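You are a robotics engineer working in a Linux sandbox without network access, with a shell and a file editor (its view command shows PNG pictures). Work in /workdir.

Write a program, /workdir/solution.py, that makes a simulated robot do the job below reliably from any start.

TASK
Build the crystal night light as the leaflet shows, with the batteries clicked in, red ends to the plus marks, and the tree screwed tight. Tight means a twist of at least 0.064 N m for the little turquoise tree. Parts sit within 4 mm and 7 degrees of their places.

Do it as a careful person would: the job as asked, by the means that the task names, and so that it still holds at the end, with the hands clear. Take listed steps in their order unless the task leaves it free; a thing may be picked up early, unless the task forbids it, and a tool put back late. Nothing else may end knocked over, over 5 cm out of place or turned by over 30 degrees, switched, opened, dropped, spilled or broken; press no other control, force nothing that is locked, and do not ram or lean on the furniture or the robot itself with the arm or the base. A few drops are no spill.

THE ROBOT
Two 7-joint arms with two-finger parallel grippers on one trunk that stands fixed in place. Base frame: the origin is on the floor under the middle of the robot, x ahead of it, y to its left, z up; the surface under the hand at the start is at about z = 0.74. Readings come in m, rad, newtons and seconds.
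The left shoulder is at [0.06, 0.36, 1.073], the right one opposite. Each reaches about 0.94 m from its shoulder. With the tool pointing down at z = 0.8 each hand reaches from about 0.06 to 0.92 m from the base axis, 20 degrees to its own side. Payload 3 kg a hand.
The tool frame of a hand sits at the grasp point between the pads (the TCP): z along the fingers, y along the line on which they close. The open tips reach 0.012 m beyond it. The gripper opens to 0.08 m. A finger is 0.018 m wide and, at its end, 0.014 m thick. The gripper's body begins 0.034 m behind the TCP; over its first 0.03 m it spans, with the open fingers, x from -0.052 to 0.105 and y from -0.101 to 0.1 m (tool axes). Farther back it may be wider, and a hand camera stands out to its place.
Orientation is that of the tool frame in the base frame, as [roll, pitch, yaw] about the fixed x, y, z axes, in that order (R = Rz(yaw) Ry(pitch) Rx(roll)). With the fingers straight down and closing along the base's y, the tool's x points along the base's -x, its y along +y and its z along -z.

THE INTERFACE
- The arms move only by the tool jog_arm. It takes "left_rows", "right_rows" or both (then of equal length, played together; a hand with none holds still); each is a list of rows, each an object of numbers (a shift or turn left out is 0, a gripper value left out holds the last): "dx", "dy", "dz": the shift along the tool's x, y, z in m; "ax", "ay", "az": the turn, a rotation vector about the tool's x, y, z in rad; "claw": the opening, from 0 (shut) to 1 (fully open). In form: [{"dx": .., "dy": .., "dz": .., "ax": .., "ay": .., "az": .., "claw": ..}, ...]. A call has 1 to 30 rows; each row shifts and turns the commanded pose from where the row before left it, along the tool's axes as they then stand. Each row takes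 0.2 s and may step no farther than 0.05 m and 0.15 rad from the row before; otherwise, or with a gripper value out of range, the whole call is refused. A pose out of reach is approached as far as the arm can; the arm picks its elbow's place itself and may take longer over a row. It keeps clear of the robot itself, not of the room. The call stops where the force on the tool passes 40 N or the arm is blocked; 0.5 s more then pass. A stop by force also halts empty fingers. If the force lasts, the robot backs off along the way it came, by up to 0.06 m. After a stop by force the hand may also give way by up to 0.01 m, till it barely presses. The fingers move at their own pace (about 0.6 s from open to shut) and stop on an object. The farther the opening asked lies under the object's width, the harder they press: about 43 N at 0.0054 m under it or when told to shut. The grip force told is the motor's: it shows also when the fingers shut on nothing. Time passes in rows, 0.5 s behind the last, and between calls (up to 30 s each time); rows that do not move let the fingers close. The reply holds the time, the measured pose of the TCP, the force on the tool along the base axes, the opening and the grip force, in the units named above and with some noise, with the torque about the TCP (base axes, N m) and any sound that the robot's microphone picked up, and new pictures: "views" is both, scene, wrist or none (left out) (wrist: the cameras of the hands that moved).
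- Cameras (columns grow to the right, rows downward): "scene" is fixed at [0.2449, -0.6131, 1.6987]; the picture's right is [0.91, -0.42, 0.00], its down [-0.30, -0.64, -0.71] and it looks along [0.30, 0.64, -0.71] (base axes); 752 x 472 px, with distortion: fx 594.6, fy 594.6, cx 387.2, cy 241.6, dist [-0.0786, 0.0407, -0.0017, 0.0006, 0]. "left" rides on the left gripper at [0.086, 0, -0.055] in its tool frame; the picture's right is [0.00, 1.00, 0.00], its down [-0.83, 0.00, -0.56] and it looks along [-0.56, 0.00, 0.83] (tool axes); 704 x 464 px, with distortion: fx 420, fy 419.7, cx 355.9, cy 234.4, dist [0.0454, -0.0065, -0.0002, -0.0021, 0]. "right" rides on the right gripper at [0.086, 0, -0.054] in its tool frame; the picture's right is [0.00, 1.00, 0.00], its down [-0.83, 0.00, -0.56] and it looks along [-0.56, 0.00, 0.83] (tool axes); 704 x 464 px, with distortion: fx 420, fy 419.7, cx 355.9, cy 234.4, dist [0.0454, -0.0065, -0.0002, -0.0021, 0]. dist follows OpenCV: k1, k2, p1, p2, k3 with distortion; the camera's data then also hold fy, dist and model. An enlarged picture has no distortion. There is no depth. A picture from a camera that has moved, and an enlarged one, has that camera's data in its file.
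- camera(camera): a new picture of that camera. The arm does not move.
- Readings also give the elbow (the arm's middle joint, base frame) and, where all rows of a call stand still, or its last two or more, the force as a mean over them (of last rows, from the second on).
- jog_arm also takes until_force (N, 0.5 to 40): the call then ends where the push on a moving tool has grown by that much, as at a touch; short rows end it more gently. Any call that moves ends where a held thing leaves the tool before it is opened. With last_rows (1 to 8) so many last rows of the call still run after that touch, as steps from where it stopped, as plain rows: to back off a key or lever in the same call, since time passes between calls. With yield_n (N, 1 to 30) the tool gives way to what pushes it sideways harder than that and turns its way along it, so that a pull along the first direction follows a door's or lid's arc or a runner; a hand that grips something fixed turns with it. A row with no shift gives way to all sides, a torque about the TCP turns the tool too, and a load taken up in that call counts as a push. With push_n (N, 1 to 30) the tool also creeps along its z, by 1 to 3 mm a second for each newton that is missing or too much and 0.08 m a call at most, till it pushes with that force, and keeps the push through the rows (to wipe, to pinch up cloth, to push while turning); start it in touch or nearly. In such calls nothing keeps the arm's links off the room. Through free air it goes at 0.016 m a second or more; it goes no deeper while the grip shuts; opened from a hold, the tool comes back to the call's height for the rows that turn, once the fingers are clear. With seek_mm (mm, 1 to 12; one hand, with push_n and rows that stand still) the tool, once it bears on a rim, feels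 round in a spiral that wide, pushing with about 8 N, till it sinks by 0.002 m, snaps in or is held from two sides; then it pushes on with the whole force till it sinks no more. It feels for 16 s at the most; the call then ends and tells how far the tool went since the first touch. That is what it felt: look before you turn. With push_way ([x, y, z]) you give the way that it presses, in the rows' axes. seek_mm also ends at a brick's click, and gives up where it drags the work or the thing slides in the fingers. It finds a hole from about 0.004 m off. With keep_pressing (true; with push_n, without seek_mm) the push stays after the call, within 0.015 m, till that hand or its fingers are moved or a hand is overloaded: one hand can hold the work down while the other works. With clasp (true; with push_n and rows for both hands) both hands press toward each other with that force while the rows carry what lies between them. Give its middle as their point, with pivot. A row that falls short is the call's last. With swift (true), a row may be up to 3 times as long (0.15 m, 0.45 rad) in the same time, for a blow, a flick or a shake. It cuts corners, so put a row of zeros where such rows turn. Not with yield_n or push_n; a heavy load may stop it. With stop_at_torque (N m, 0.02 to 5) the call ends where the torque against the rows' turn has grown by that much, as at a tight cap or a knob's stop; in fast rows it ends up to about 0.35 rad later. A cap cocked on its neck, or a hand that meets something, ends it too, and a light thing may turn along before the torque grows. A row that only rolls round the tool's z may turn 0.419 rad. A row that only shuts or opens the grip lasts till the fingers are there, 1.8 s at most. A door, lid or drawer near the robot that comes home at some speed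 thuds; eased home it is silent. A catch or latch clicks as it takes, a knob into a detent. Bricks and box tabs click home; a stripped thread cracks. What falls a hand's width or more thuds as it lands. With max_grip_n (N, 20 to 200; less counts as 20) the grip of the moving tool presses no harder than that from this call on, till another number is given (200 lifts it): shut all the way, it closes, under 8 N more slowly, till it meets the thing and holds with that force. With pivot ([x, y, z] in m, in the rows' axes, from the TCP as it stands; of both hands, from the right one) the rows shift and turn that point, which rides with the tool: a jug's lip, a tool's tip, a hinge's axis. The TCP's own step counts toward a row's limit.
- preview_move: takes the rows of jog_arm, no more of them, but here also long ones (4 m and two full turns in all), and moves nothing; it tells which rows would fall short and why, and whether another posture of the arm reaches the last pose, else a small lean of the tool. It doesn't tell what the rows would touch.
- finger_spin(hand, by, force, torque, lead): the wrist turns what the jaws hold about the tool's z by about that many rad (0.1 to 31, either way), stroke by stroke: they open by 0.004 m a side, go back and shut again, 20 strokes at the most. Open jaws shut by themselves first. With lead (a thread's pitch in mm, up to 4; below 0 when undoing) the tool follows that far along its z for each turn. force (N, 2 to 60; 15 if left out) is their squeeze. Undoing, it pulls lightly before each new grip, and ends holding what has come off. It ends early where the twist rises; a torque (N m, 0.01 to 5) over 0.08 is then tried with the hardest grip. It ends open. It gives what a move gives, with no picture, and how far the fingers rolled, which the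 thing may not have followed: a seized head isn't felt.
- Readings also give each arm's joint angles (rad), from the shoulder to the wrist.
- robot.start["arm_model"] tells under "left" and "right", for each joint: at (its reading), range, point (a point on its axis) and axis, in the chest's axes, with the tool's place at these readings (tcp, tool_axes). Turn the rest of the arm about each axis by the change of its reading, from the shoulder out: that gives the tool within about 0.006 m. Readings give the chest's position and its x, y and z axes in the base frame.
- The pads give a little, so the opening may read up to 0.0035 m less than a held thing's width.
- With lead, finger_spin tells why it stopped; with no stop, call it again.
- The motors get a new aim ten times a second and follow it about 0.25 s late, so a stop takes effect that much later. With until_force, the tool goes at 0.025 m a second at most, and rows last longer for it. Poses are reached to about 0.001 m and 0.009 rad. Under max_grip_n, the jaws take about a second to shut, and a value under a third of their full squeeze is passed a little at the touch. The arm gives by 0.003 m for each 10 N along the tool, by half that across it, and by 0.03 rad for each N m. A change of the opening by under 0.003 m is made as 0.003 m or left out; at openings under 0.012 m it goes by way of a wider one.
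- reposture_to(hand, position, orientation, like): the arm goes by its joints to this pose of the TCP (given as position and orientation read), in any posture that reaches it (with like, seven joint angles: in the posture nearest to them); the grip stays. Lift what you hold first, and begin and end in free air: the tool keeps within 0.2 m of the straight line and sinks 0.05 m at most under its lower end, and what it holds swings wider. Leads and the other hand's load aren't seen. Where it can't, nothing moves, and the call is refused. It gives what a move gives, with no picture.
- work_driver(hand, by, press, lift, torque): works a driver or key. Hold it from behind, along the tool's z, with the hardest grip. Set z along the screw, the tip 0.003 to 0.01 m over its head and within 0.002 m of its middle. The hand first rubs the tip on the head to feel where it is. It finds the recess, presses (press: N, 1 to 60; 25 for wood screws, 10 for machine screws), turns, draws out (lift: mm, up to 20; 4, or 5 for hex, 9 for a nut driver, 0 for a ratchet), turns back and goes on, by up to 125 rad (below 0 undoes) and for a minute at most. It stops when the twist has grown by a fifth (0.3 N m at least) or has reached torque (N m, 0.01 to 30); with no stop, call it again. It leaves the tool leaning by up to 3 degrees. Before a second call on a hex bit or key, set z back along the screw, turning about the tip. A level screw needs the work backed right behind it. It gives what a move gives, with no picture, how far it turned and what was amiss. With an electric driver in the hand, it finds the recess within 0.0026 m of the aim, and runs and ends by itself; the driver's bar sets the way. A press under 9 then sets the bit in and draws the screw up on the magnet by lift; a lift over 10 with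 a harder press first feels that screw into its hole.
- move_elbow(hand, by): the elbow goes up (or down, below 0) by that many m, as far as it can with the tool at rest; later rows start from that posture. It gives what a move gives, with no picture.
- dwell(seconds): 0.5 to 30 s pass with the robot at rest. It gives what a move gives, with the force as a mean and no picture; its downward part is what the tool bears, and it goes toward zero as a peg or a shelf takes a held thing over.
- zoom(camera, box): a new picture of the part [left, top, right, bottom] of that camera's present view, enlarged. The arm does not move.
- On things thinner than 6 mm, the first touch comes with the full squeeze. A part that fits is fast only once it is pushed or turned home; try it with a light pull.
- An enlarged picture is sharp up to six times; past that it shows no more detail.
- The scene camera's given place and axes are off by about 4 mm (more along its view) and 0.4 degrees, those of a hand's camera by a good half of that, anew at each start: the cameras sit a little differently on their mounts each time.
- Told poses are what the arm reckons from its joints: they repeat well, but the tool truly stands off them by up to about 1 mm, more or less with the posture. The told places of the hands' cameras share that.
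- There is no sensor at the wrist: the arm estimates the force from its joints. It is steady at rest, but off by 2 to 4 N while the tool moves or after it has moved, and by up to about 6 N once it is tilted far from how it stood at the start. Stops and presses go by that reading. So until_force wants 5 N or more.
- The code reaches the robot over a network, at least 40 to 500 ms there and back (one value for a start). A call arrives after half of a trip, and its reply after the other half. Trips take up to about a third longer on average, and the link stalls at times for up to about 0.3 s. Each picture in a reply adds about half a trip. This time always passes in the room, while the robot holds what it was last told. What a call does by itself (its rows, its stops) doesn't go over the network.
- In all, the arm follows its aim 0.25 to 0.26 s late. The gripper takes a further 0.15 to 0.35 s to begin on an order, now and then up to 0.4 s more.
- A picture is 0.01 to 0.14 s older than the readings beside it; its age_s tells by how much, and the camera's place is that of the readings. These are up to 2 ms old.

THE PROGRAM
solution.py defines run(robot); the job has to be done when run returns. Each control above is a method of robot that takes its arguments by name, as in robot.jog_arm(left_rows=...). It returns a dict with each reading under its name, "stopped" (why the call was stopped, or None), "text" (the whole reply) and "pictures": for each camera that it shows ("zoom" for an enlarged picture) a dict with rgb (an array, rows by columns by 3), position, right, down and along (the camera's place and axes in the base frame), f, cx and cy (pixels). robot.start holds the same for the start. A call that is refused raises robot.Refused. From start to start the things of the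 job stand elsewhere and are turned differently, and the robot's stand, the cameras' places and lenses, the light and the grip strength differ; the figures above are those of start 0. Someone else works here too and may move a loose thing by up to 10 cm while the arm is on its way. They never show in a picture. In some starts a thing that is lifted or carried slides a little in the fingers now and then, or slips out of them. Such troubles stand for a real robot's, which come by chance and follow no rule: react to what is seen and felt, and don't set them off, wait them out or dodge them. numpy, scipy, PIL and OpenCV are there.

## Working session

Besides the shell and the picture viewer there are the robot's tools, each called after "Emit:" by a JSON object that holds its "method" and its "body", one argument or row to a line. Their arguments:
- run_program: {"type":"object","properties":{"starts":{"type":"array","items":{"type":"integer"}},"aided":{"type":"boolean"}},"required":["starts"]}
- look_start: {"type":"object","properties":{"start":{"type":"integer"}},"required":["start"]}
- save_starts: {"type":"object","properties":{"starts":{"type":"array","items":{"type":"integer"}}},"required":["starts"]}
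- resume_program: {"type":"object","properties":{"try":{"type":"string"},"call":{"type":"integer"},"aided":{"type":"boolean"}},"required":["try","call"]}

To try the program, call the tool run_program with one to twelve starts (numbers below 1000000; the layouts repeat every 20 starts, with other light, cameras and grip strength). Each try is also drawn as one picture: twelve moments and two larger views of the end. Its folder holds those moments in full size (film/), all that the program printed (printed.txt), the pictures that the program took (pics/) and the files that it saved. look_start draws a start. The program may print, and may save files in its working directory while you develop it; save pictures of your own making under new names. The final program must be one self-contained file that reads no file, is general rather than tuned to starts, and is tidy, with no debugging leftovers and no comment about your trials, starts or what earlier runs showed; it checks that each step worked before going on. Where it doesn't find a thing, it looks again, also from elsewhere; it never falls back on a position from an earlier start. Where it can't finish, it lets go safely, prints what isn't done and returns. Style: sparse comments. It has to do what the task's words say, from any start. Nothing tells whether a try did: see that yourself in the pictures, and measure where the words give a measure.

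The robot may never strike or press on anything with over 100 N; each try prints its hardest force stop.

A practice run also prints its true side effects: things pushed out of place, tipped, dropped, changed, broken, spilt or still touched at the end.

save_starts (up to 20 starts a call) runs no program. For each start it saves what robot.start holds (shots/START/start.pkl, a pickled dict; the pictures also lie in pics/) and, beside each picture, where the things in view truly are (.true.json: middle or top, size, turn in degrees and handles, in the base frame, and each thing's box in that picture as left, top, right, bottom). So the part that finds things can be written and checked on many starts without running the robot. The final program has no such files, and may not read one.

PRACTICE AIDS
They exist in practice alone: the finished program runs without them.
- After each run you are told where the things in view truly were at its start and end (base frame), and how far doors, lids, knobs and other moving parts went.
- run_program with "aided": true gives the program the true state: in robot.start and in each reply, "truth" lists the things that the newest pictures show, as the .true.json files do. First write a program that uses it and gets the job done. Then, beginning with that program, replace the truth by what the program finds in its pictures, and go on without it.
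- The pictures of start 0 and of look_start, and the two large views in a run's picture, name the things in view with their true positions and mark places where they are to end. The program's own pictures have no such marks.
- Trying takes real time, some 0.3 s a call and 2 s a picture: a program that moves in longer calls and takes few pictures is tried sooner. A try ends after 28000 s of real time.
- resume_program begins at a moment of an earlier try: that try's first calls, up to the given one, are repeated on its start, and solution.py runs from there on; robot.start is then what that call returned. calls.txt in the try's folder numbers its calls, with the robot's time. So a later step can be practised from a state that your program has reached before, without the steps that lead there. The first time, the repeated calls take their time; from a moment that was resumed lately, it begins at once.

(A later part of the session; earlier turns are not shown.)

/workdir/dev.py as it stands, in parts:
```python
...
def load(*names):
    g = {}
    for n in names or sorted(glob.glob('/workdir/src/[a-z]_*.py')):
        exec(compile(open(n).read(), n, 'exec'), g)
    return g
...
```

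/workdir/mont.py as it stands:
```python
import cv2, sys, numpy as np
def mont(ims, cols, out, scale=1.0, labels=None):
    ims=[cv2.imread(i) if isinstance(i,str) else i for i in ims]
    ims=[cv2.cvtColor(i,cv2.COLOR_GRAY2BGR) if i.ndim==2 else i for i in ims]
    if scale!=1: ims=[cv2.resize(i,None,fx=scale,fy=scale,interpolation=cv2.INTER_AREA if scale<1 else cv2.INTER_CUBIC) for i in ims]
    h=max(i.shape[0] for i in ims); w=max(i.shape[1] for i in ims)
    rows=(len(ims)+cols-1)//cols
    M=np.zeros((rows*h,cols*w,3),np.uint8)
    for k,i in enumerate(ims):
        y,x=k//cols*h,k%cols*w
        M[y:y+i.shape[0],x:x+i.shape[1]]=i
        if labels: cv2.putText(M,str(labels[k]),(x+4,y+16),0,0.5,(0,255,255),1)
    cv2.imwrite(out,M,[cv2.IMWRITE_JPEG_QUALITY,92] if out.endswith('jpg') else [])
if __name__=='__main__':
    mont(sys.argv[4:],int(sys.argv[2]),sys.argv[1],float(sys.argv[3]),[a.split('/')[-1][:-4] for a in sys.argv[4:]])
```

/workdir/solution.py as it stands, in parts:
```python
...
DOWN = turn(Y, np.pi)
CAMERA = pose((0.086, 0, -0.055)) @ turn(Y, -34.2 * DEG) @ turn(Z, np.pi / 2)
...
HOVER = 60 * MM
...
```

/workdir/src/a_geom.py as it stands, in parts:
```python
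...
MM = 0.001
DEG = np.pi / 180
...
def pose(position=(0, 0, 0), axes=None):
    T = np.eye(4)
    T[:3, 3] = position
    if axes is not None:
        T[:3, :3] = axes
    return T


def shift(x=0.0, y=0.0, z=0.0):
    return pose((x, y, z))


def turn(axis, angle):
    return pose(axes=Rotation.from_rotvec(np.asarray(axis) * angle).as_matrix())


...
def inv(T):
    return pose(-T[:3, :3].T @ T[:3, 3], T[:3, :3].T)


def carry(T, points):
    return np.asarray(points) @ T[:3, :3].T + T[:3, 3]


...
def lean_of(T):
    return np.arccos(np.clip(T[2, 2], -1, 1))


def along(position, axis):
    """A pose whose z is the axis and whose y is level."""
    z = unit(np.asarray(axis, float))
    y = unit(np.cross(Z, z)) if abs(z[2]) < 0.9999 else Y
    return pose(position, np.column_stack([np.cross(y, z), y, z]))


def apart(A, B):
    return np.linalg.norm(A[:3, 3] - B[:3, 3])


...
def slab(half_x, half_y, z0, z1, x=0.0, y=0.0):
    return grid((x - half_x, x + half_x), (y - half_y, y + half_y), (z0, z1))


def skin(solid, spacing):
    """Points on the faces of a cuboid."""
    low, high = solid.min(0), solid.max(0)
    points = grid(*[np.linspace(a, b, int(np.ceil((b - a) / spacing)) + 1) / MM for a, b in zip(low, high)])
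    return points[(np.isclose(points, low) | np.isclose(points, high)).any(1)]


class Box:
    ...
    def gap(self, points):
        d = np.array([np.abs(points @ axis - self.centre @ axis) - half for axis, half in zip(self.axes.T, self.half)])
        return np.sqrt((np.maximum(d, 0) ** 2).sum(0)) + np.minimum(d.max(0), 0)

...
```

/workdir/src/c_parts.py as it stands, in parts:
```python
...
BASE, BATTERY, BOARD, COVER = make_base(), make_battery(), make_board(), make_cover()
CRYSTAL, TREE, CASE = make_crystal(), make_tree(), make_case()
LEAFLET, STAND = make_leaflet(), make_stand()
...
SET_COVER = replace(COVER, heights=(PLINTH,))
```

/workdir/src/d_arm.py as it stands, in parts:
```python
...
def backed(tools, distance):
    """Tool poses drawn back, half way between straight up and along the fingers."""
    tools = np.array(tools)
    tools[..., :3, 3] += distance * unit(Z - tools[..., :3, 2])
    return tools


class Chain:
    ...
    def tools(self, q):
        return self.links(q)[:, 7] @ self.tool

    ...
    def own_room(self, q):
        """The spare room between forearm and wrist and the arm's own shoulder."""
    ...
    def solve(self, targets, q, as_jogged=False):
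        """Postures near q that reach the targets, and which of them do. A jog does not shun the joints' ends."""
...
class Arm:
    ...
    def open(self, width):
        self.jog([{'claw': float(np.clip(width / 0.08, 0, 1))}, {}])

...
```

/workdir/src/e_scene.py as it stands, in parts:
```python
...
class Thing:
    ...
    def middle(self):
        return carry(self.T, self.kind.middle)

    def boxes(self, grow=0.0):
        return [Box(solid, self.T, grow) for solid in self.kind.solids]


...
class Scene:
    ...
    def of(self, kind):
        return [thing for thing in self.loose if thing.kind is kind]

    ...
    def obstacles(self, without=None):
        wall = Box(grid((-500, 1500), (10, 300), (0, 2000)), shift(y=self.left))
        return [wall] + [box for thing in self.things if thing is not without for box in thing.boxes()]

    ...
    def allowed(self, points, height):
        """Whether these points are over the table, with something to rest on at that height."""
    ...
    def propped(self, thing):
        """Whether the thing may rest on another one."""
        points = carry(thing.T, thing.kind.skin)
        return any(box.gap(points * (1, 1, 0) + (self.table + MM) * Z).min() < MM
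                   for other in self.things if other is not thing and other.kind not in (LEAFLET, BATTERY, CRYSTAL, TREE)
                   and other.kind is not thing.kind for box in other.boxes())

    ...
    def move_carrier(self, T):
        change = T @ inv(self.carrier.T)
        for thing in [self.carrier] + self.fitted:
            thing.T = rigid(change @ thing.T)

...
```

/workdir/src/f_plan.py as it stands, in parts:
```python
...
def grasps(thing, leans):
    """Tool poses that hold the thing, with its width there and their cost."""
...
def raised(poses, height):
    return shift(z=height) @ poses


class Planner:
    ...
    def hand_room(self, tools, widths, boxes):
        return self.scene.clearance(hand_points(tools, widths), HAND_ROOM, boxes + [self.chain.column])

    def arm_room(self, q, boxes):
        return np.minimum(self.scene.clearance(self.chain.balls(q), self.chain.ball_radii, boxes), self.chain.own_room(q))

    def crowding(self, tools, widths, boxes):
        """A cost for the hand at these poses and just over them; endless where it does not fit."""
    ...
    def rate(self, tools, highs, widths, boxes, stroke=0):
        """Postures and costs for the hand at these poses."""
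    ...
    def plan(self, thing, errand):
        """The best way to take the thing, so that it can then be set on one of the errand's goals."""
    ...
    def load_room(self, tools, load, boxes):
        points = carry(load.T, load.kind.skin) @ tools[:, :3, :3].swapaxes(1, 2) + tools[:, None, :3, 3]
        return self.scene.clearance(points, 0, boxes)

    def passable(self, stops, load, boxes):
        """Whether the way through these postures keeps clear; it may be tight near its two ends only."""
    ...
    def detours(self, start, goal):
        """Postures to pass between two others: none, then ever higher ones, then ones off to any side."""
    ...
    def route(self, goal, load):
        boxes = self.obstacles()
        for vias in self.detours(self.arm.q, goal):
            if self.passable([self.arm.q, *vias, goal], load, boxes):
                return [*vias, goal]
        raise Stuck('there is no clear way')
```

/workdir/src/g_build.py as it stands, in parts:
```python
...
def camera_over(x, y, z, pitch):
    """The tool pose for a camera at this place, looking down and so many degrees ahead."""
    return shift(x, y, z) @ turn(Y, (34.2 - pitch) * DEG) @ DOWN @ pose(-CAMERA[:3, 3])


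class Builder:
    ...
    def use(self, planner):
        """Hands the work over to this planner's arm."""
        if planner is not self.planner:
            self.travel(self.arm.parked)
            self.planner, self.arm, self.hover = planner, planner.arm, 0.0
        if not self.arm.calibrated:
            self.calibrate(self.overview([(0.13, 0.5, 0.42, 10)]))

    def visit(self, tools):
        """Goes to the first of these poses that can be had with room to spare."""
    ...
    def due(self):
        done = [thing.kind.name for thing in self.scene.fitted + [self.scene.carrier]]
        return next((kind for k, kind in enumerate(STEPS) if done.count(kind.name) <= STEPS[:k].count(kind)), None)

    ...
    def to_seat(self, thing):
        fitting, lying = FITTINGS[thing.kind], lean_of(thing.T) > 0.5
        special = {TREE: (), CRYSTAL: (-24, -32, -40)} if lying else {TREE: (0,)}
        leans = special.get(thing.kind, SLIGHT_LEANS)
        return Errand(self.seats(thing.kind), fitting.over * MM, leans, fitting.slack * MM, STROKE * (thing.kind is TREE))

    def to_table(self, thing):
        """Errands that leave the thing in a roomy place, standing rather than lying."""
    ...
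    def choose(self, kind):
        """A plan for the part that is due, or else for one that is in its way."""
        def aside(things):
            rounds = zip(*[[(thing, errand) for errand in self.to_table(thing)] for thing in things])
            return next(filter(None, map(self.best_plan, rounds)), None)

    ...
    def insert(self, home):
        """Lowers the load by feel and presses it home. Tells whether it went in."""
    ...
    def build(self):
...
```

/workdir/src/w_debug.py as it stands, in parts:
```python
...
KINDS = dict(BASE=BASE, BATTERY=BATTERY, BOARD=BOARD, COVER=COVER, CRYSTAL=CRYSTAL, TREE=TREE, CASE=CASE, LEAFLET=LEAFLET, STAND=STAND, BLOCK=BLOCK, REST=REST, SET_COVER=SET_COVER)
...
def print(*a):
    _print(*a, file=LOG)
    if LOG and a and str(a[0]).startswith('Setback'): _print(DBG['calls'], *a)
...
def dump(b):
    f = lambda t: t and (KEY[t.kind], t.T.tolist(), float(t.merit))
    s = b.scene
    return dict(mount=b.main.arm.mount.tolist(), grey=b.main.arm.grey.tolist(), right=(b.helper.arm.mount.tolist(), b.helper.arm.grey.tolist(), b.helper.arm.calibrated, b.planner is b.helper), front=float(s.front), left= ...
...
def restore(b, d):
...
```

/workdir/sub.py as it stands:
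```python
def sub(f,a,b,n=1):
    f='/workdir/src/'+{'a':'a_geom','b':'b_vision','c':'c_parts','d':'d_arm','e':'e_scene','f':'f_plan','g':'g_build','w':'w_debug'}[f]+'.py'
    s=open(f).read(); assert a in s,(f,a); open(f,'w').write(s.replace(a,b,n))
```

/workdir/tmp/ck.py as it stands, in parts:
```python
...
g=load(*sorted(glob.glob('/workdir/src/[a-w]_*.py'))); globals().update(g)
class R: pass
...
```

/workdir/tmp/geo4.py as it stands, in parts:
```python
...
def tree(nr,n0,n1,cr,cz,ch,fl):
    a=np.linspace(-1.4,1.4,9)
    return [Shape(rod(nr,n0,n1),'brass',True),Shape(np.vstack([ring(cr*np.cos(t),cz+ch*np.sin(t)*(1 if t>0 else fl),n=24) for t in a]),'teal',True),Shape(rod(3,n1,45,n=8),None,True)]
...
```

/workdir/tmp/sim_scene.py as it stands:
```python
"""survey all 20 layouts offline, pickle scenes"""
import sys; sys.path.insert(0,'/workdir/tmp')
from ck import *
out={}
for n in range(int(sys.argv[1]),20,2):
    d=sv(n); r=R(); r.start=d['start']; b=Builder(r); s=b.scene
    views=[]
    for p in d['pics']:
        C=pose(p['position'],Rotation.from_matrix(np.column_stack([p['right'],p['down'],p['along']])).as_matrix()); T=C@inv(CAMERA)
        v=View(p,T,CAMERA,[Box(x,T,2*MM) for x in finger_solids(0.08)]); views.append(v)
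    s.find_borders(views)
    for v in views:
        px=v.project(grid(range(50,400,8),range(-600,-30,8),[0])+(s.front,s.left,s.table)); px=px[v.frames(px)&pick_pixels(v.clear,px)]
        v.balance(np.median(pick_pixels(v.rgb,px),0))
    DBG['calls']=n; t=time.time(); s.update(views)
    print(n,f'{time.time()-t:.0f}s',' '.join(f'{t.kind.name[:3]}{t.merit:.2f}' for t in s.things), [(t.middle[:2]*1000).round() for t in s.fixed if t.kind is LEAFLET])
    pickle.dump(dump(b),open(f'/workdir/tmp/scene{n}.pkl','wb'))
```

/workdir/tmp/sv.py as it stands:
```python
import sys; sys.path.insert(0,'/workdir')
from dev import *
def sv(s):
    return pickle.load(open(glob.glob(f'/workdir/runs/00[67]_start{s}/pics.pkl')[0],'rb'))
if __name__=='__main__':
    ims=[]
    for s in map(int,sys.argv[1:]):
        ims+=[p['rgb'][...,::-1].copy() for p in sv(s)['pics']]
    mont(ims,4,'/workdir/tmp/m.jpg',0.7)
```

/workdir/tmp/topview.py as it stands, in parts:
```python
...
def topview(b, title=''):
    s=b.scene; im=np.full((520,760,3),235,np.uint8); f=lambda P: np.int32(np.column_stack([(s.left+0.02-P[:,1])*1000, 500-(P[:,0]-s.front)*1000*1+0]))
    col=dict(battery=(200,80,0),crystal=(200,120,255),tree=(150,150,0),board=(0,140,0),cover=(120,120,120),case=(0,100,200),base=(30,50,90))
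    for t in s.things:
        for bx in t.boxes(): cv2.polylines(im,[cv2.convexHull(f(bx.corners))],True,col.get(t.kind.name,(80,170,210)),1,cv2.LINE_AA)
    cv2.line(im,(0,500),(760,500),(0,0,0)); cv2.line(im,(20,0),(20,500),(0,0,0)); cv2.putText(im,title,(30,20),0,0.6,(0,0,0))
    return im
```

```bash
cd /workdir && cat > tmp/ed35.py <<'E'
import sys,re; sys.path.insert(0,'/workdir')
from sub import sub
sub('d',"'left': (0, -0.45, 0, 1.35, 0, 1.2, 0)","'left': (0, -0.45, 0, 1.7, 0, 1.3, 0)")
sub('e','''    def allowed(self, points, height):
        """Whether these points are over the table, with something to rest on at that height."""
        x, y = points[:, 0] - self.front, self.left - points[:, 1]
        inside = (x > -0.01) & (x < 0.6) & (y > -0.01) & (y < 1.1)
''','''    def allowed(self, kind, points, height=0):
        """Whether these points are over the kind's part of the table, with something to rest on at that height."""
        x, y = points[:, 0] - self.front, self.left - points[:, 1]
        inside = (x > -0.01) & (x < 0.6) & (y > -0.01) & (y < (1.1 if kind in (LEAFLET, STAND) else 0.82))
''')
sub('e','points[allowed(points, (height','points[allowed(kind, points, (height')
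sub('e','''    return sorted(found, key=lambda thing: -thing.merit)''','''    return sorted((thing for thing in found if allowed(kind, thing.middle[None])[0]), key=lambda thing: -thing.merit)''')
E
python tmp/ed35.py; cat > tmp/dry.py <<'E'
"""dry.py parity trials [layouts]: virtual builds. k=0 as found; k>0 one random displacement; k>=10 random layout"""
import sys; sys.path.insert(0,'/workdir/tmp')
from ck import *
_print=g["_print"]; g["log"]=lambda *a:None
class Dry(Builder):
    def put(self,q): self.arm.q=q; self.arm.T=self.arm.chain.tools(q[None])[0]
    def travel(self,q):
        self.aim=q; self.planner.route(q,self.load); self.put(q)
    def overview(self,st):
        s=self.scene; c=np.array([s.front,s.left,s.table]); a,y,h,p=st[0]
        if not self.visit([camera_over(*c+(a+d,-y,h),p-150*min(d,0)) for d in (0,0.04,-0.04,-0.08,-0.12)]): self.out+=' novisit'
    def glance(self): self.overview([(0.19,0.34,0.5,6)])
    def calibrate(self,v):
        base=self.scene.carrier; n=0
        for distance, yaw, lean in ((0.17, 0, -22), (0.15, 70, 0), (0.15, -70, 0), (0.24, 0, 20)):
            n+=self.visit([pose(base.middle) @ turn(Z, yaw * k * DEG) @ turn(Y, lean * k * DEG) @ DOWN @ pose(-CAMERA[:3, 3] - (distance + d) * CAMERA[:3, 2]) for d in (0, 0.06) for k in (1, 0.7, 0.4)])
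        self.arm.calibrated=True; self.out+=f' cal{n}'
    def survey(self,e=0): self.glance()
    def back_off(self): pass
    def take(self,plan):
        thing=plan.thing; self.use(plan.planner); self.travel(plan.posture); self.n+=1
        if self.n==self.when:
            s=self.scene
            if rng.random()<0.3: thing=s.carrier
            for _ in range(300):
                a=rng.random()*6.28; d=0.04+0.06*rng.random(); T=shift(d*np.cos(a),d*np.sin(a))@pose(thing.middle)@turn(Z,rng.normal(0,0.3))@pose(-thing.middle)@thing.T
                if free(s,thing,T) and not s.propped(thing) or thing is s.carrier and free(s,thing,T):
                    if thing is s.carrier: s.move_carrier(T)
                    else: thing.T=T
                    self.out+=f' [{thing.kind.name[:3]} moved {(thing.middle[:2]*1000).round()}]'; self.use(self.main); self.glance(); return self.take(self.choose(self.due()))
            thing=plan.thing
        self.out+=f' {thing.kind.name[:3]}{plan.cost:.0f}'+'R'*(self.planner is self.helper)
        self.arm.width=self.load_width=plan.width; self.load=Thing(thing.kind,inv(plan.grasp)); self.scene.loose.remove(thing)
        self.put(self.arm.chain.solve(raised(thing.T@plan.grasp,0.04)[None],self.arm.q[None],True)[0][0])
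    def set_down(self,goal):
        self.scene.loose.append(Thing(self.load.kind,goal)); self.load=None; self.out+='*'
    def install(self,seat):
        t=Thing(self.load.kind,seat); T=backed(seat@inv(self.load.T),HOVER); self.load=None; s=self.scene
        self.put(self.arm.chain.solve(T[None],self.arm.q[None],True)[0][0])
        if t.kind is COVER: t,s.carrier=s.carrier,Thing(SET_COVER,seat)
        s.fitted.append(t)
def free(s,thing,T):
    P=carry(T,thing.kind.skin)
    bx=[b for t in s.things if t is not thing and not (thing is s.carrier and t in s.fitted) for b in t.boxes()]
    return P[:,0].min()>s.front+0.005 and P[:,1].max()<s.left-0.01 and min(b.gap(P).min() for b in bx)>0.003
D=[pickle.load(open(f'/workdir/tmp/scene{n}.pkl','rb')) for n in range(20)]
def shuffle(s):
    dx=rng.choice([0.22,0.22,0.27,0.32,0.37])-s.front; dy=rng.choice([0.535,0.585,0.635])-s.left
    for t in s.things: t.T=shift(dx,dy)@t.T
    s.front+=dx; s.left+=dy
    todo=sorted([t for t in s.loose if t.kind.holds],key=lambda t:-len(t.kind.skin)); s.loose=[t for t in s.loose if not t.kind.holds]
    for t in [s.carrier]+todo:
        for _ in range(500):
            d=D[rng.integers(20)]; c=[x for x in d['loose']+[d['carrier']] if KINDS[x[0]] is t.kind]; T=np.array(c[rng.integers(len(c))][1])
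            if t.kind is BATTERY: T=along((T[0,3],T[1,3],0.74716),X)
            T=shift(s.front-d['front']+rng.normal(0,0.015),s.left-d['left']+rng.normal(0,0.015))@T
            m=pose(carry(T,t.kind.middle)); T=m@turn(Z,rng.random()*6.28)@inv(m)@T
            if free(s,t,T): break
        t.T=T
        if t is not s.carrier: s.loose.append(t)
g['report']=lambda *a:None; g['MOST']=2; g['MOVES']=22
for n in (map(int,sys.argv[3:]) if sys.argv[3:] else range(int(sys.argv[1]),20,2)):
  for k in eval(sys.argv[2]):
    rng=np.random.default_rng(100*n+k)
    r=R(); r.start=sv(n)['start']; r.Refused=KeyError; b=Dry(r); restore(b,D[n])
    a=b.helper.arm; a.q=a.parked; a.T=a.chain.tools(a.q[None])[0]
    if k>=10: shuffle(b.scene)
    b.n=0; b.out=''; b.when=rng.integers(1,13) if k%10 else -1; t=time.time()
    g['print']=lambda *a: setattr(b,'out',b.out+' <'+' '.join(map(str,a[1:]))+'>')
    b.build()
    _print(n,k,'FAIL' if b.due() else 'ok',f'{time.time()-t:.0f}s',b.out,flush=True)
    if b.due():
        from topview import topview
        cv2.imwrite(f'/workdir/tmp/fail_{n}_{k}.png',topview(b,f'{n} {k} {b.due().name} front {b.scene.front:.2f}')); pickle.dump(dump(b),open(f'/workdir/tmp/fail_{n}_{k}.pkl','wb'))
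E
cd tmp; rm -f fail_*; export OMP_NUM_THREADS=1 OPENBLAS_NUM_THREADS=1; (python sim_scene.py 0 > s0.txt 2>&1 & python sim_scene.py 1 > s1.txt 2>&1; wait); cat s0.txt s1.txt | cut -c1-170 | sed 's/\[array.*//' | head -4; (python dry.py 0 '[0]' > d0.txt 2>&1 & python dry.py 1 '[0]' > d1.txt 2>&1; wait); cat d0.txt d1.txt | cut -c1-220
```

```text
[0] twins base [0.96 0.53 0.73 0.52] [0.93 0.   0.   0.  ]
[0] twins board [0.89 0.85] [0.   0.82]
[0] twins board [0.21 0.1 ] [0.61 0.  ]
[0] twins board [0.2 0.1] [0.3 0. ]
0 0 ok 25s  bat2 bat4 bat9 boa2 cov1 cry1 cry2 cry2 cry2 tre5* tre1 cas1
2 0 ok 23s  bat5 bat6 bat8 boa3 cov5 cry1 cry2 cry3 cas0* cry4 tre4* tre1 cas1
4 0 ok 22s  bat2 bat3 bat7 boa2 cov1 cry1 cry1 cry2 cry2 tre4* tre1 cas2
6 0 ok 24s  bat2 bat3 bat14 boa4 cov1 cry1 cry1 cry3 cry3* cry10 tre4* tre1 cas1 <there is no clear way>
8 0 ok 23s  bat2 bat3 bat7 boa1 cov1 cry1 cry1 cry1 cry2 tre4* tre1 cas1
10 0 ok 25s  bat2 bat4 bat10 boa2 cov1 cry1 cry1 cry1 cry1 tre4* tre1 cas1
12 0 ok 28s  bat2 bat3 bat4 boa2 cov1 cry1 cry1 cry1 cry1 tre5* tre1 cas1
14 0 ok 33s  bat1 bat3 bat5 boa2 cov1 cry1 cry1 cry1 cry2 tre5* tre1 cas1
16 0 ok 30s  bat2 bat6 bat9* bat4 boa3 cov1 cry1 cry1 cry2 cry3 tre4* tre1 cas2
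18 0 ok 37s  bat3 bat7* bat3 bat8* bat4 boa3 cov2 cry1 cry2 cry4 cry5 tre4* tre2 cas2
1 0 ok 24s  bat5 bat6 bat9 boa4 cov1 cry1 cry1 cry2 cry3 tre4* tre1 cas1
3 0 ok 22s  bat2 bat3 bat8 boa2 cov1 cry1 cry1 cry2 cry3 tre4* tre1 cas1
5 0 ok 26s  bat2 bat3 bat7 boa3 cov1 cry1 cry1 cry1 cry3 tre4* tre1 cas2
7 0 ok 26s  bat2 bat5 bat9 boa5 cov2 cry1 cry2 cry3 cry3 tre1* tre6* tre2 cas2
9 0 ok 22s  bat2 bat4 bat7 boa1 cov1 cry1 cry1 cry1 cry2 tre4* tre1 cas1
11 0 ok 24s  bat2 bat4 bat8 boa3 cov1 cry1 cry1 cry2 cry3 tre4* tre1 cas1
13 0 ok 29s  bat2 bat3 bat5 boa2 cov1 cry1 cry1 cry1 cry2 tre4* tre1 cas1
15 0 ok 25s  bat2 bat3 bat5 boa3 cov2 cry1 cry1 cry1 cry2 tre4* tre1 cas1
17 0 FAIL 29s  bat2 bat3 bat11 boa5 cov2 cry1 cry1 cry2 cry2 <the hands cannot get at the tree> <the hands cannot get at the tree> <the hands cannot get at the tree>
19 0 ok 24s  bat2 bat5 bat6 boa1 cov1 cry1 cry1 cry1 cry2 tre5* tre1 cas2
```

```bash
cd /workdir; cd tmp; cat > t8.py <<'E'
from ck import *
import builtins; print=builtins.print
np.set_printoptions(precision=2)
r=R(); r.start=sv(int(sys.argv[1].split('_')[0]))['start']; b=Builder(r); restore(b,pickle.load(open(f'fail_{sys.argv[1]}.pkl','rb')))
for thing in b.scene.of(b.due()):
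  print(thing.kind.name,thing.middle,thing.T[:3,2])
  for errand in [b.to_seat(thing),*b.to_table(thing)]:
    for pl in (b.main,b.helper):
        boxes=pl.obstacles(thing); tools,widths,cost=grasps(thing,errand.leans)
        if not len(tools): continue
        op=np.minimum(widths+5*MM,0.08); c=pl.crowding(tools,op,boxes); q,c2=pl.rate(tools,backed(tools,HOVER),op,boxes)
        p=pl.plan(thing,errand)
        print(pl.arm.hand,len(errand.goals),len(tools),np.isfinite(c).sum(),np.isfinite(c2).sum(),c2.min().round(1),p and p.cost)
E
python t8.py 17_0
```

```text
tree [0.27 0.26 0.76] [0.36 0.9  0.25]
left 48 60 9 4 6.1 None
right 48 60 9 0 inf None
left 48 30 2 0 inf None
right 48 30 2 0 inf None
left 48 60 9 4 6.1 None
right 48 60 9 0 inf None
```

View /workdir/tmp/fail_17_0.png

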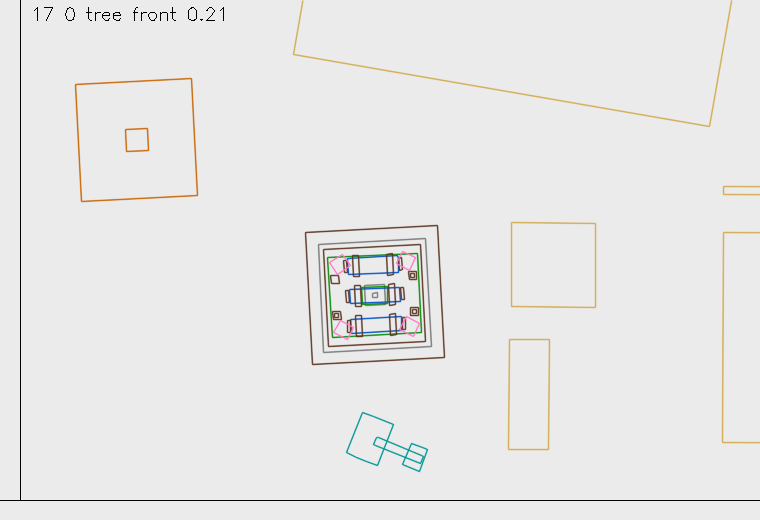

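```bash
cd /workdir && cat > tmp/ed36.py <<'E'
import sys,re; sys.path.insert(0,'/workdir')
from sub import sub
sub('g','''        wanted = [thing for thing in self.scene.of(kind) if thing.merit]
''','''        if kind is COVER and not self.cleared:
            # Beside the covered lamp the hand would have no room for a lying tree.
            self.cleared = True
            plan = aside([tree for tree in self.scene.of(TREE) if tree.merit and lean_of(tree.T) > 0.5
                          and apart(pose(tree.middle), self.scene.carrier.T) < 0.18])
            if plan:
                return plan
        wanted = [thing for thing in self.scene.of(kind) if thing.merit]
''')
sub('g','''        self.hover = 0.0

''','''        self.hover = 0.0
        self.cleared = False

''')
sub('f','''        heights = [max(box.corners[:, 2].max() - scene.table, np.ptp(thing.kind.skin[:, 2]), 0.04) for box in boxes]
''','''        heights = [max(box.corners[:, 2].max() - scene.table, np.ptp(thing.kind.skin[:, 2]), 0.04) for box in boxes]
''')
sub('f','''        boxes = [box for other in scene.things if other is not thing for box in other.boxes()]
        gaps =''','''        boxes = [box for other in scene.things if other is not thing for box in other.boxes()]
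        boxes.append(Box(slab(54, 54, 0, 100), scene.carrier.T))
        gaps =''')
E
python tmp/ed36.py; cd tmp; sed -i 's/        self.aim=q; self.planner.route(q,self.load); self.put(q)/        self.aim=q\n        try: self.planner.route(q,self.load)\n        except Stuck: pickle.dump((dump(self),self.arm.q,q,self.arm.width),open(f"way_{n}_{k}.pkl","wb")); raise\n        self.put(q)/' dry.py; export OMP_NUM_THREADS=1 OPENBLAS_NUM_THREADS=1; python dry.py 0 '[0]' 17 & python dry.py 0 '[0]' 6; wait; cat > t9.py <<'E'
from ck import *
import builtins; print=builtins.print
np.set_printoptions(precision=2)
d,q0,q1,w=pickle.load(open(f'way_{sys.argv[1]}.pkl','rb'))
r=R(); r.start=sv(int(sys.argv[1].split('_')[0]))['start']; b=Builder(r); restore(b,d); pl=b.planner; arm=b.arm; arm.q=q0; arm.width=w; bx=pl.obstacles()
print(arm.hand,b.load and b.load.kind.name,b.scene.left)
for q in np.linspace(q0,q1,11):
    T=arm.chain.tools(q[None]); print(q,(T[0,:3,3]*1000).round(), *[(x*1000).round() for x in (pl.hand_room(T,w,bx), pl.arm_room(q[None],bx), arm.chain.own_room(q[None]), pl.load_room(T,b.load,bx) if b.load else T[0,0,:0])])
E
python t9.py 6_0
```

```text
6 0 ok 26s  bat2 bat3 bat14 boa4 tre4* cov1 cry1 cry1 cry3 cry3* cry10 tre1 cas1 <there is no clear way>
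17 0 ok 31s  bat2 bat3 bat11 boa5 tre5* cov2 cry1 cry1 cry2 cry2 tre1 cas1
left case 0.532
[-0.11  0.35 -0.    1.96 -0.    0.84 -0.99] [669. 426. 939.] [16.] [81.] [288.] [33.]
[-0.05  0.28 -0.    2.   -0.    0.86 -1.03] [659. 391. 957.] [17.] [69.] [282.] [-3.]
[ 0.    0.22 -0.    2.04 -0.    0.88 -1.08] [646. 357. 973.] [11.] [276.] [276.] [-35.]
[ 0.06  0.16 -0.    2.08 -0.    0.9  -1.12] [631. 325. 989.] [11.] [270.] [270.] [-49.]
[ 0.12  0.1  -0.    2.12 -0.    0.92 -1.16] [ 613.  294. 1003.] [25.] [264.] [264.] [-40.]
[ 0.18  0.04 -0.    2.17 -0.    0.94 -1.2 ] [ 593.  265. 1017.] [44.] [258.] [258.] [-41.]
[ 0.23 -0.02 -0.    2.21 -0.    0.96 -1.24] [ 571.  239. 1029.] [57.] [252.] [252.] [-17.]
[ 0.29 -0.08 -0.    2.25 -0.    0.98 -1.29] [ 548.  215. 1040.] [78.] [246.] [246.] [9.]
[ 0.35 -0.14 -0.    2.29 -0.    0.99 -1.33] [ 523.  193. 1051.] [104.] [239.] [239.] [4.]
[ 0.4  -0.2  -0.    2.33 -0.    1.01 -1.37] [ 497.  174. 1060.] [133.] [233.] [233.] [13.]
[ 0.46 -0.26 -0.    2.37 -0.    1.03 -1.41] [ 470.  157. 1067.] [163.] [226.] [226.] [21.]
```

```bash
cd /workdir && cat > tmp/ed37.py <<'E'
import sys,re; sys.path.insert(0,'/workdir')
from sub import sub
sub('f','def passable(self, stops, load, boxes):','def passable(self, stops, load, boxes, margin):')
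sub('f','room[-1] + way[::-1]), 18 * MM)','room[-1] + way[::-1]), margin)')
sub('f','''        for vias in self.detours(self.arm.q, goal):
            if self.passable([self.arm.q, *vias, goal], load, boxes):
                return [*vias, goal]
''','''        for margin in (18 * MM, 8 * MM):
            for vias in self.detours(self.arm.q, goal):
                if self.passable([self.arm.q, *vias, goal], load, boxes, margin):
                    return [*vias, goal]
''')
E
python tmp/ed37.py; cd tmp; rm -f fail_* way_*; export OMP_NUM_THREADS=1 OPENBLAS_NUM_THREADS=1; (timeout 570 python dry.py 0 '[10,11]' > d0.txt 2>&1 & timeout 570 python dry.py 1 '[10,11]' > d1.txt 2>&1; wait); cat d0.txt d1.txt | cut -c1-250
```

```text
0 10 ok 34s  bat2 bat3 tre4* bat5* bat4 boa2 cov1 cry1 cry1 cry2 cry3 tre1 cas1
0 11 ok 30s  bat2 bat5 bat10 boa3 cov1 [cry moved [400. -63.]] cry1 cry1 cry2 cry3 tre5* tre2 cas1
2 10 FAIL 25s  bat3 bat5 bat6 boa4 cov2 cry2 cry2 cry3 <the hands cannot get at the crystal> <the hands cannot get at the crystal> <the hands cannot get at the crystal>
2 11 ok 29s  bat3 bat4 bat5 boa4 cov1 cry1 cry1 [cry moved [364. 287.]] cry3 cry5 tre4* tre1 cas1
4 10 ok 28s  bat2 bat3 bat7 boa4 cov2 cry1 cry2 cry3 cry5 tre4* tre1 cas1
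4 11 ok 26s  bat2 bat5 bat11 boa4 cov2 cry1 cry2 cry2 cry3 tre4* [tre moved [ 350. -151.]] tre2 cas2
6 10 ok 23s  bat2 bat4 bat12 boa3 cov1 cry1 cry2 cry3 cry4 tre4* tre1 cas1
6 11 FAIL 39s  bat2 bat3 bat3 boa1 tre1* cov1 cry1 cry1 cry1 cry2 [tre moved [517.  -2.]] tre4* tre1 <the hands cannot get at the case> <the hands cannot get at the case> <the hands cannot get at the case>
8 10 ok 26s  bat2 bat4 bat3 boa4 tre5* cov1 cry1 cry1 cry3 cry3 tre1 cas1
8 11 ok 32s  bat5 bat8 bat8 boa4 cov1 [cov moved [375. 299.]] cry1 cry2 cry3 cry6 tre5* tre2 cas2
10 10 ok 26s  bat2 bat4 bat9 boa3 cov1 cry1 cry2 cry2 cry3 tre4* tre1 cas1
10 11 ok 23s  bat2 bat6 bat9 boa4 tre4* [bas moved [450. 186.]] cov1 cry1 cry1 cry2 cry3 tre1 cas1
12 10 ok 30s  bat2 bat3 bat4 boa5 cov1 cry1 cry1 cry3 cry6 tre4* tre1 cas1
12 11 ok 29s  bat2 bat3 bat7 boa3 cov1 cry1 cry1 cry1 [cry moved [407. 419.]] cry2 tre4* tre1 cas1
14 10 ok 26s  bat2 bat3 bat6 boa5 cov2 cry1 cry1 cry3 cry3 tre4* tre1 cas1
14 11 ok 27s  bat2 bat4 bat5 [boa moved [443. 361.]] boa2 cov1 cry1 cry1 cry2 tre4* cry1 tre1 cas1
16 10 ok 24s  bat3 bat3 bat4 boa4 cov1 cry1 cry3 cry3 cry4 tre4* tre1 cas1
16 11 ok 26s  bat2 bat3 bat3 boa2 cov1 [cry moved [405.  99.]] cry1 cry1 cry2 cry2 tre5* tre1 cas1
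18 10 ok 24s  bat4 bat5 bat7 boa2 cov2 cry1 cry2 cry3 cry4 tre4* tre1 cas1
18 11 ok 33s  bat2 bat4 bat4* bat4 boa1 cov1 cry1 cry2 cry2 cry4* [cov moved [561. 113.]] cry10 tre4* tre1 cas1
1 10 ok 24s  bat2 bat10 bat8 boa3 cov1 cry1 cry1 cry2 cry2 tre5* tre1 cas2
1 11 ok 29s  [bat moved [377. 146.]] bat2 bat7 bat10 boa4 cov1 cry1 cry1 cry2 cry2 tre4* tre1 cas1
3 10 ok 40s  bat2 bat3 bat3 boa3 cov1 cry1 cry1 cry4 cry5 tre10* tre1 cas1
3 11 ok 29s  bat3 bat5 bat9 boa4 cov2 cry1 cry1 [cry moved [302. -42.]] cry2 cry3 tre4* tre1 cas1
5 10 ok 34s  bat2 bat3 bat7 boa4 cov1 cry1 cry2 cry4 cry5 tre4* tre1 cas1
5 11 ok 25s  bat2 bat4 bat9 boa2 cov1 cry1 cry1 cry1 [cov moved [550. 332.]] cry2 tre4* tre1 cas1
7 10 FAIL 29s  bat2 bat4 bat4* bat3 boa3 cov2 <there is no clear way> <there is no clear way> <there is no clear way>
7 11 ok 30s  bat2 bat3 bat4 boa4 cov1 cry1 cry1 cry2 cry4 tre4* tre1 [cov moved [344. 213.]] cas2
9 10 ok 28s  bat2 bat3 bat4 boa1 cov1 cry1 cry1 cry1 cry2 tre4* tre1 cas1
9 11 ok 25s  bat3 bat5 bat5 boa2 cov1 cry1 cry2 cry2 [cov moved [465. 232.]] cry3 tre5* tre1 cas1
11 10 ok 24s  bat3 bat4 bat6 boa2 cov1 cry1 cry2 cry2 cry3 tre4* tre1 cas1
11 11 ok 24s  bat2 bat3 [bat moved [714. 197.]] bat4 boa1 cov1 cry1 cry1 cry1 cry2 tre4* tre1 cas2
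13 10 ok 29s  bat2 bat3 bat4 boa3 cov1 cry1 cry1 cry2 cry3 tre4* tre1 cas1
13 11 ok 38s  bat2 [bat moved [479. 174.]] bat3 bat5 boa2 cov1 cry1 cry1 cry2 cry2 tre4* tre1 cas1
15 10 ok 32s  bat2 bat3 bat4 boa2 cov1 cry1 cry1 cry1 cry2 tre4* tre1 cas2
15 11 ok 29s  bat2 bat4 bat7 boa4 cov1 cry1 cry1 cry2 [cry moved [267. 236.]] cry3 tre4* tre1 cas1
17 10 ok 23s  bat2 bat5 bat5 boa3 cov1 cry1 cry1 cry2 cry3 tre6* tre1 cas1
17 11 ok 33s  bat2 bat4 bat5 [bas moved [329. 200.]] boa4 cov2 cry2 cry2 cry3 cry3 tre4* tre4 cas2
19 10 FAIL 27s  bat2 bat3 bat3 boa1 cov1 cry1 cry2 cry2 <the hands cannot get at the crystal> <the hands cannot get at the crystal> <the hands cannot get at the crystal>
```

```bash
cd /workdir/tmp; export OMP_NUM_THREADS=1 OPENBLAS_NUM_THREADS=1; sed -i "s/^g\['report'\]=lambda/g['HELP']=float(os.environ.get('HELP',g['HELP']))\ng['report']=lambda/" dry.py; HELP=-10 python dry.py 0 '[0]' 18 7 & (for f in 2_10 6_11 19_10; do python t8.py $f; done; python t9.py 7_10); wait; cd ..; python mont.py tmp/m.png 2 0.8 tmp/fail_2_10.png tmp/fail_6_11.png tmp/fail_19_10.png tmp/fail_7_10.png
```

```text
crystal [0.28 0.36 0.76] [0. 0. 1.]
left 6 60 0 0 inf None
right 6 60 0 0 inf None
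left 48 60 0 0 inf None
right 48 60 0 0 inf None
left 48 120 0 0 inf None
right 48 120 0 0 inf None
case [0.9  0.51 0.82] [ 0. -0.  1.]
left 4 120 27 0 inf None
right 4 120 27 0 inf None
left 48 120 27 0 inf None
right 48 120 27 0 inf None
crystal [0.63 0.11 0.76] [ 0. -0.  1.]
left 6 60 0 0 inf None
right 6 60 0 0 inf None
left 48 60 0 0 inf None
right 48 60 0 0 inf None
left 48 120 7 7 2.1 None
right 48 120 7 0 inf None
left cover 0.535
[-0.02  0.2  -0.    2.52  0.    0.42  0.52] [525. 369. 842.] [19.] [196.] [201.] [4.]
[-0.06  0.19  0.08  2.44  0.01  0.56  0.5 ] [538. 350. 862.] [18.] [214.] [214.] [-18.]
[-0.11  0.18  0.16  2.36  0.02  0.7   0.48] [549. 331. 885.] [35.] [197.] [225.] [-10.]
[-0.16  0.17  0.24  2.29  0.03  0.83  0.46] [556. 311. 912.] [38.] [189.] [234.] [-2.]
[-0.2   0.15  0.32  2.21  0.04  0.97  0.44] [561. 292. 940.] [60.] [186.] [243.] [11.]
[-0.25  0.14  0.4   2.14  0.05  1.11  0.42] [561. 273. 972.] [91.] [250.] [250.] [30.]
[-0.3   0.13  0.48  2.06  0.06  1.25  0.4 ] [ 558.  255. 1005.] [180.] [258.] [258.] [99.]
[-0.34  0.12  0.56  1.98  0.07  1.39  0.39] [ 552.  238. 1040.] [196.] [266.] [266.] [219.]
[-0.39  0.11  0.64  1.91  0.08  1.52  0.37] [ 541.  222. 1076.] [215.] [273.] [273.] [253.]
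[-0.44  0.09  0.72  1.83  0.09  1.66  0.35] [ 527.  208. 1113.] [358.] [281.] [281.] [288.]
[-0.48  0.08  0.8   1.75  0.1   1.8   0.33] [ 510.  195. 1151.] [395.] [288.] [288.] [325.]
18 0 ok 53s  bat3 bat7* bat3 bat8* bat4 boa3 cov2 cry1 cry2 cry4 cry5 tre4* tre2 cas2
7 0 ok 39s  bat2 bat5 bat9 boa5 cov2 cry1 cry2 cry3 cry3 tre1* tre6* tre3 cas2
```

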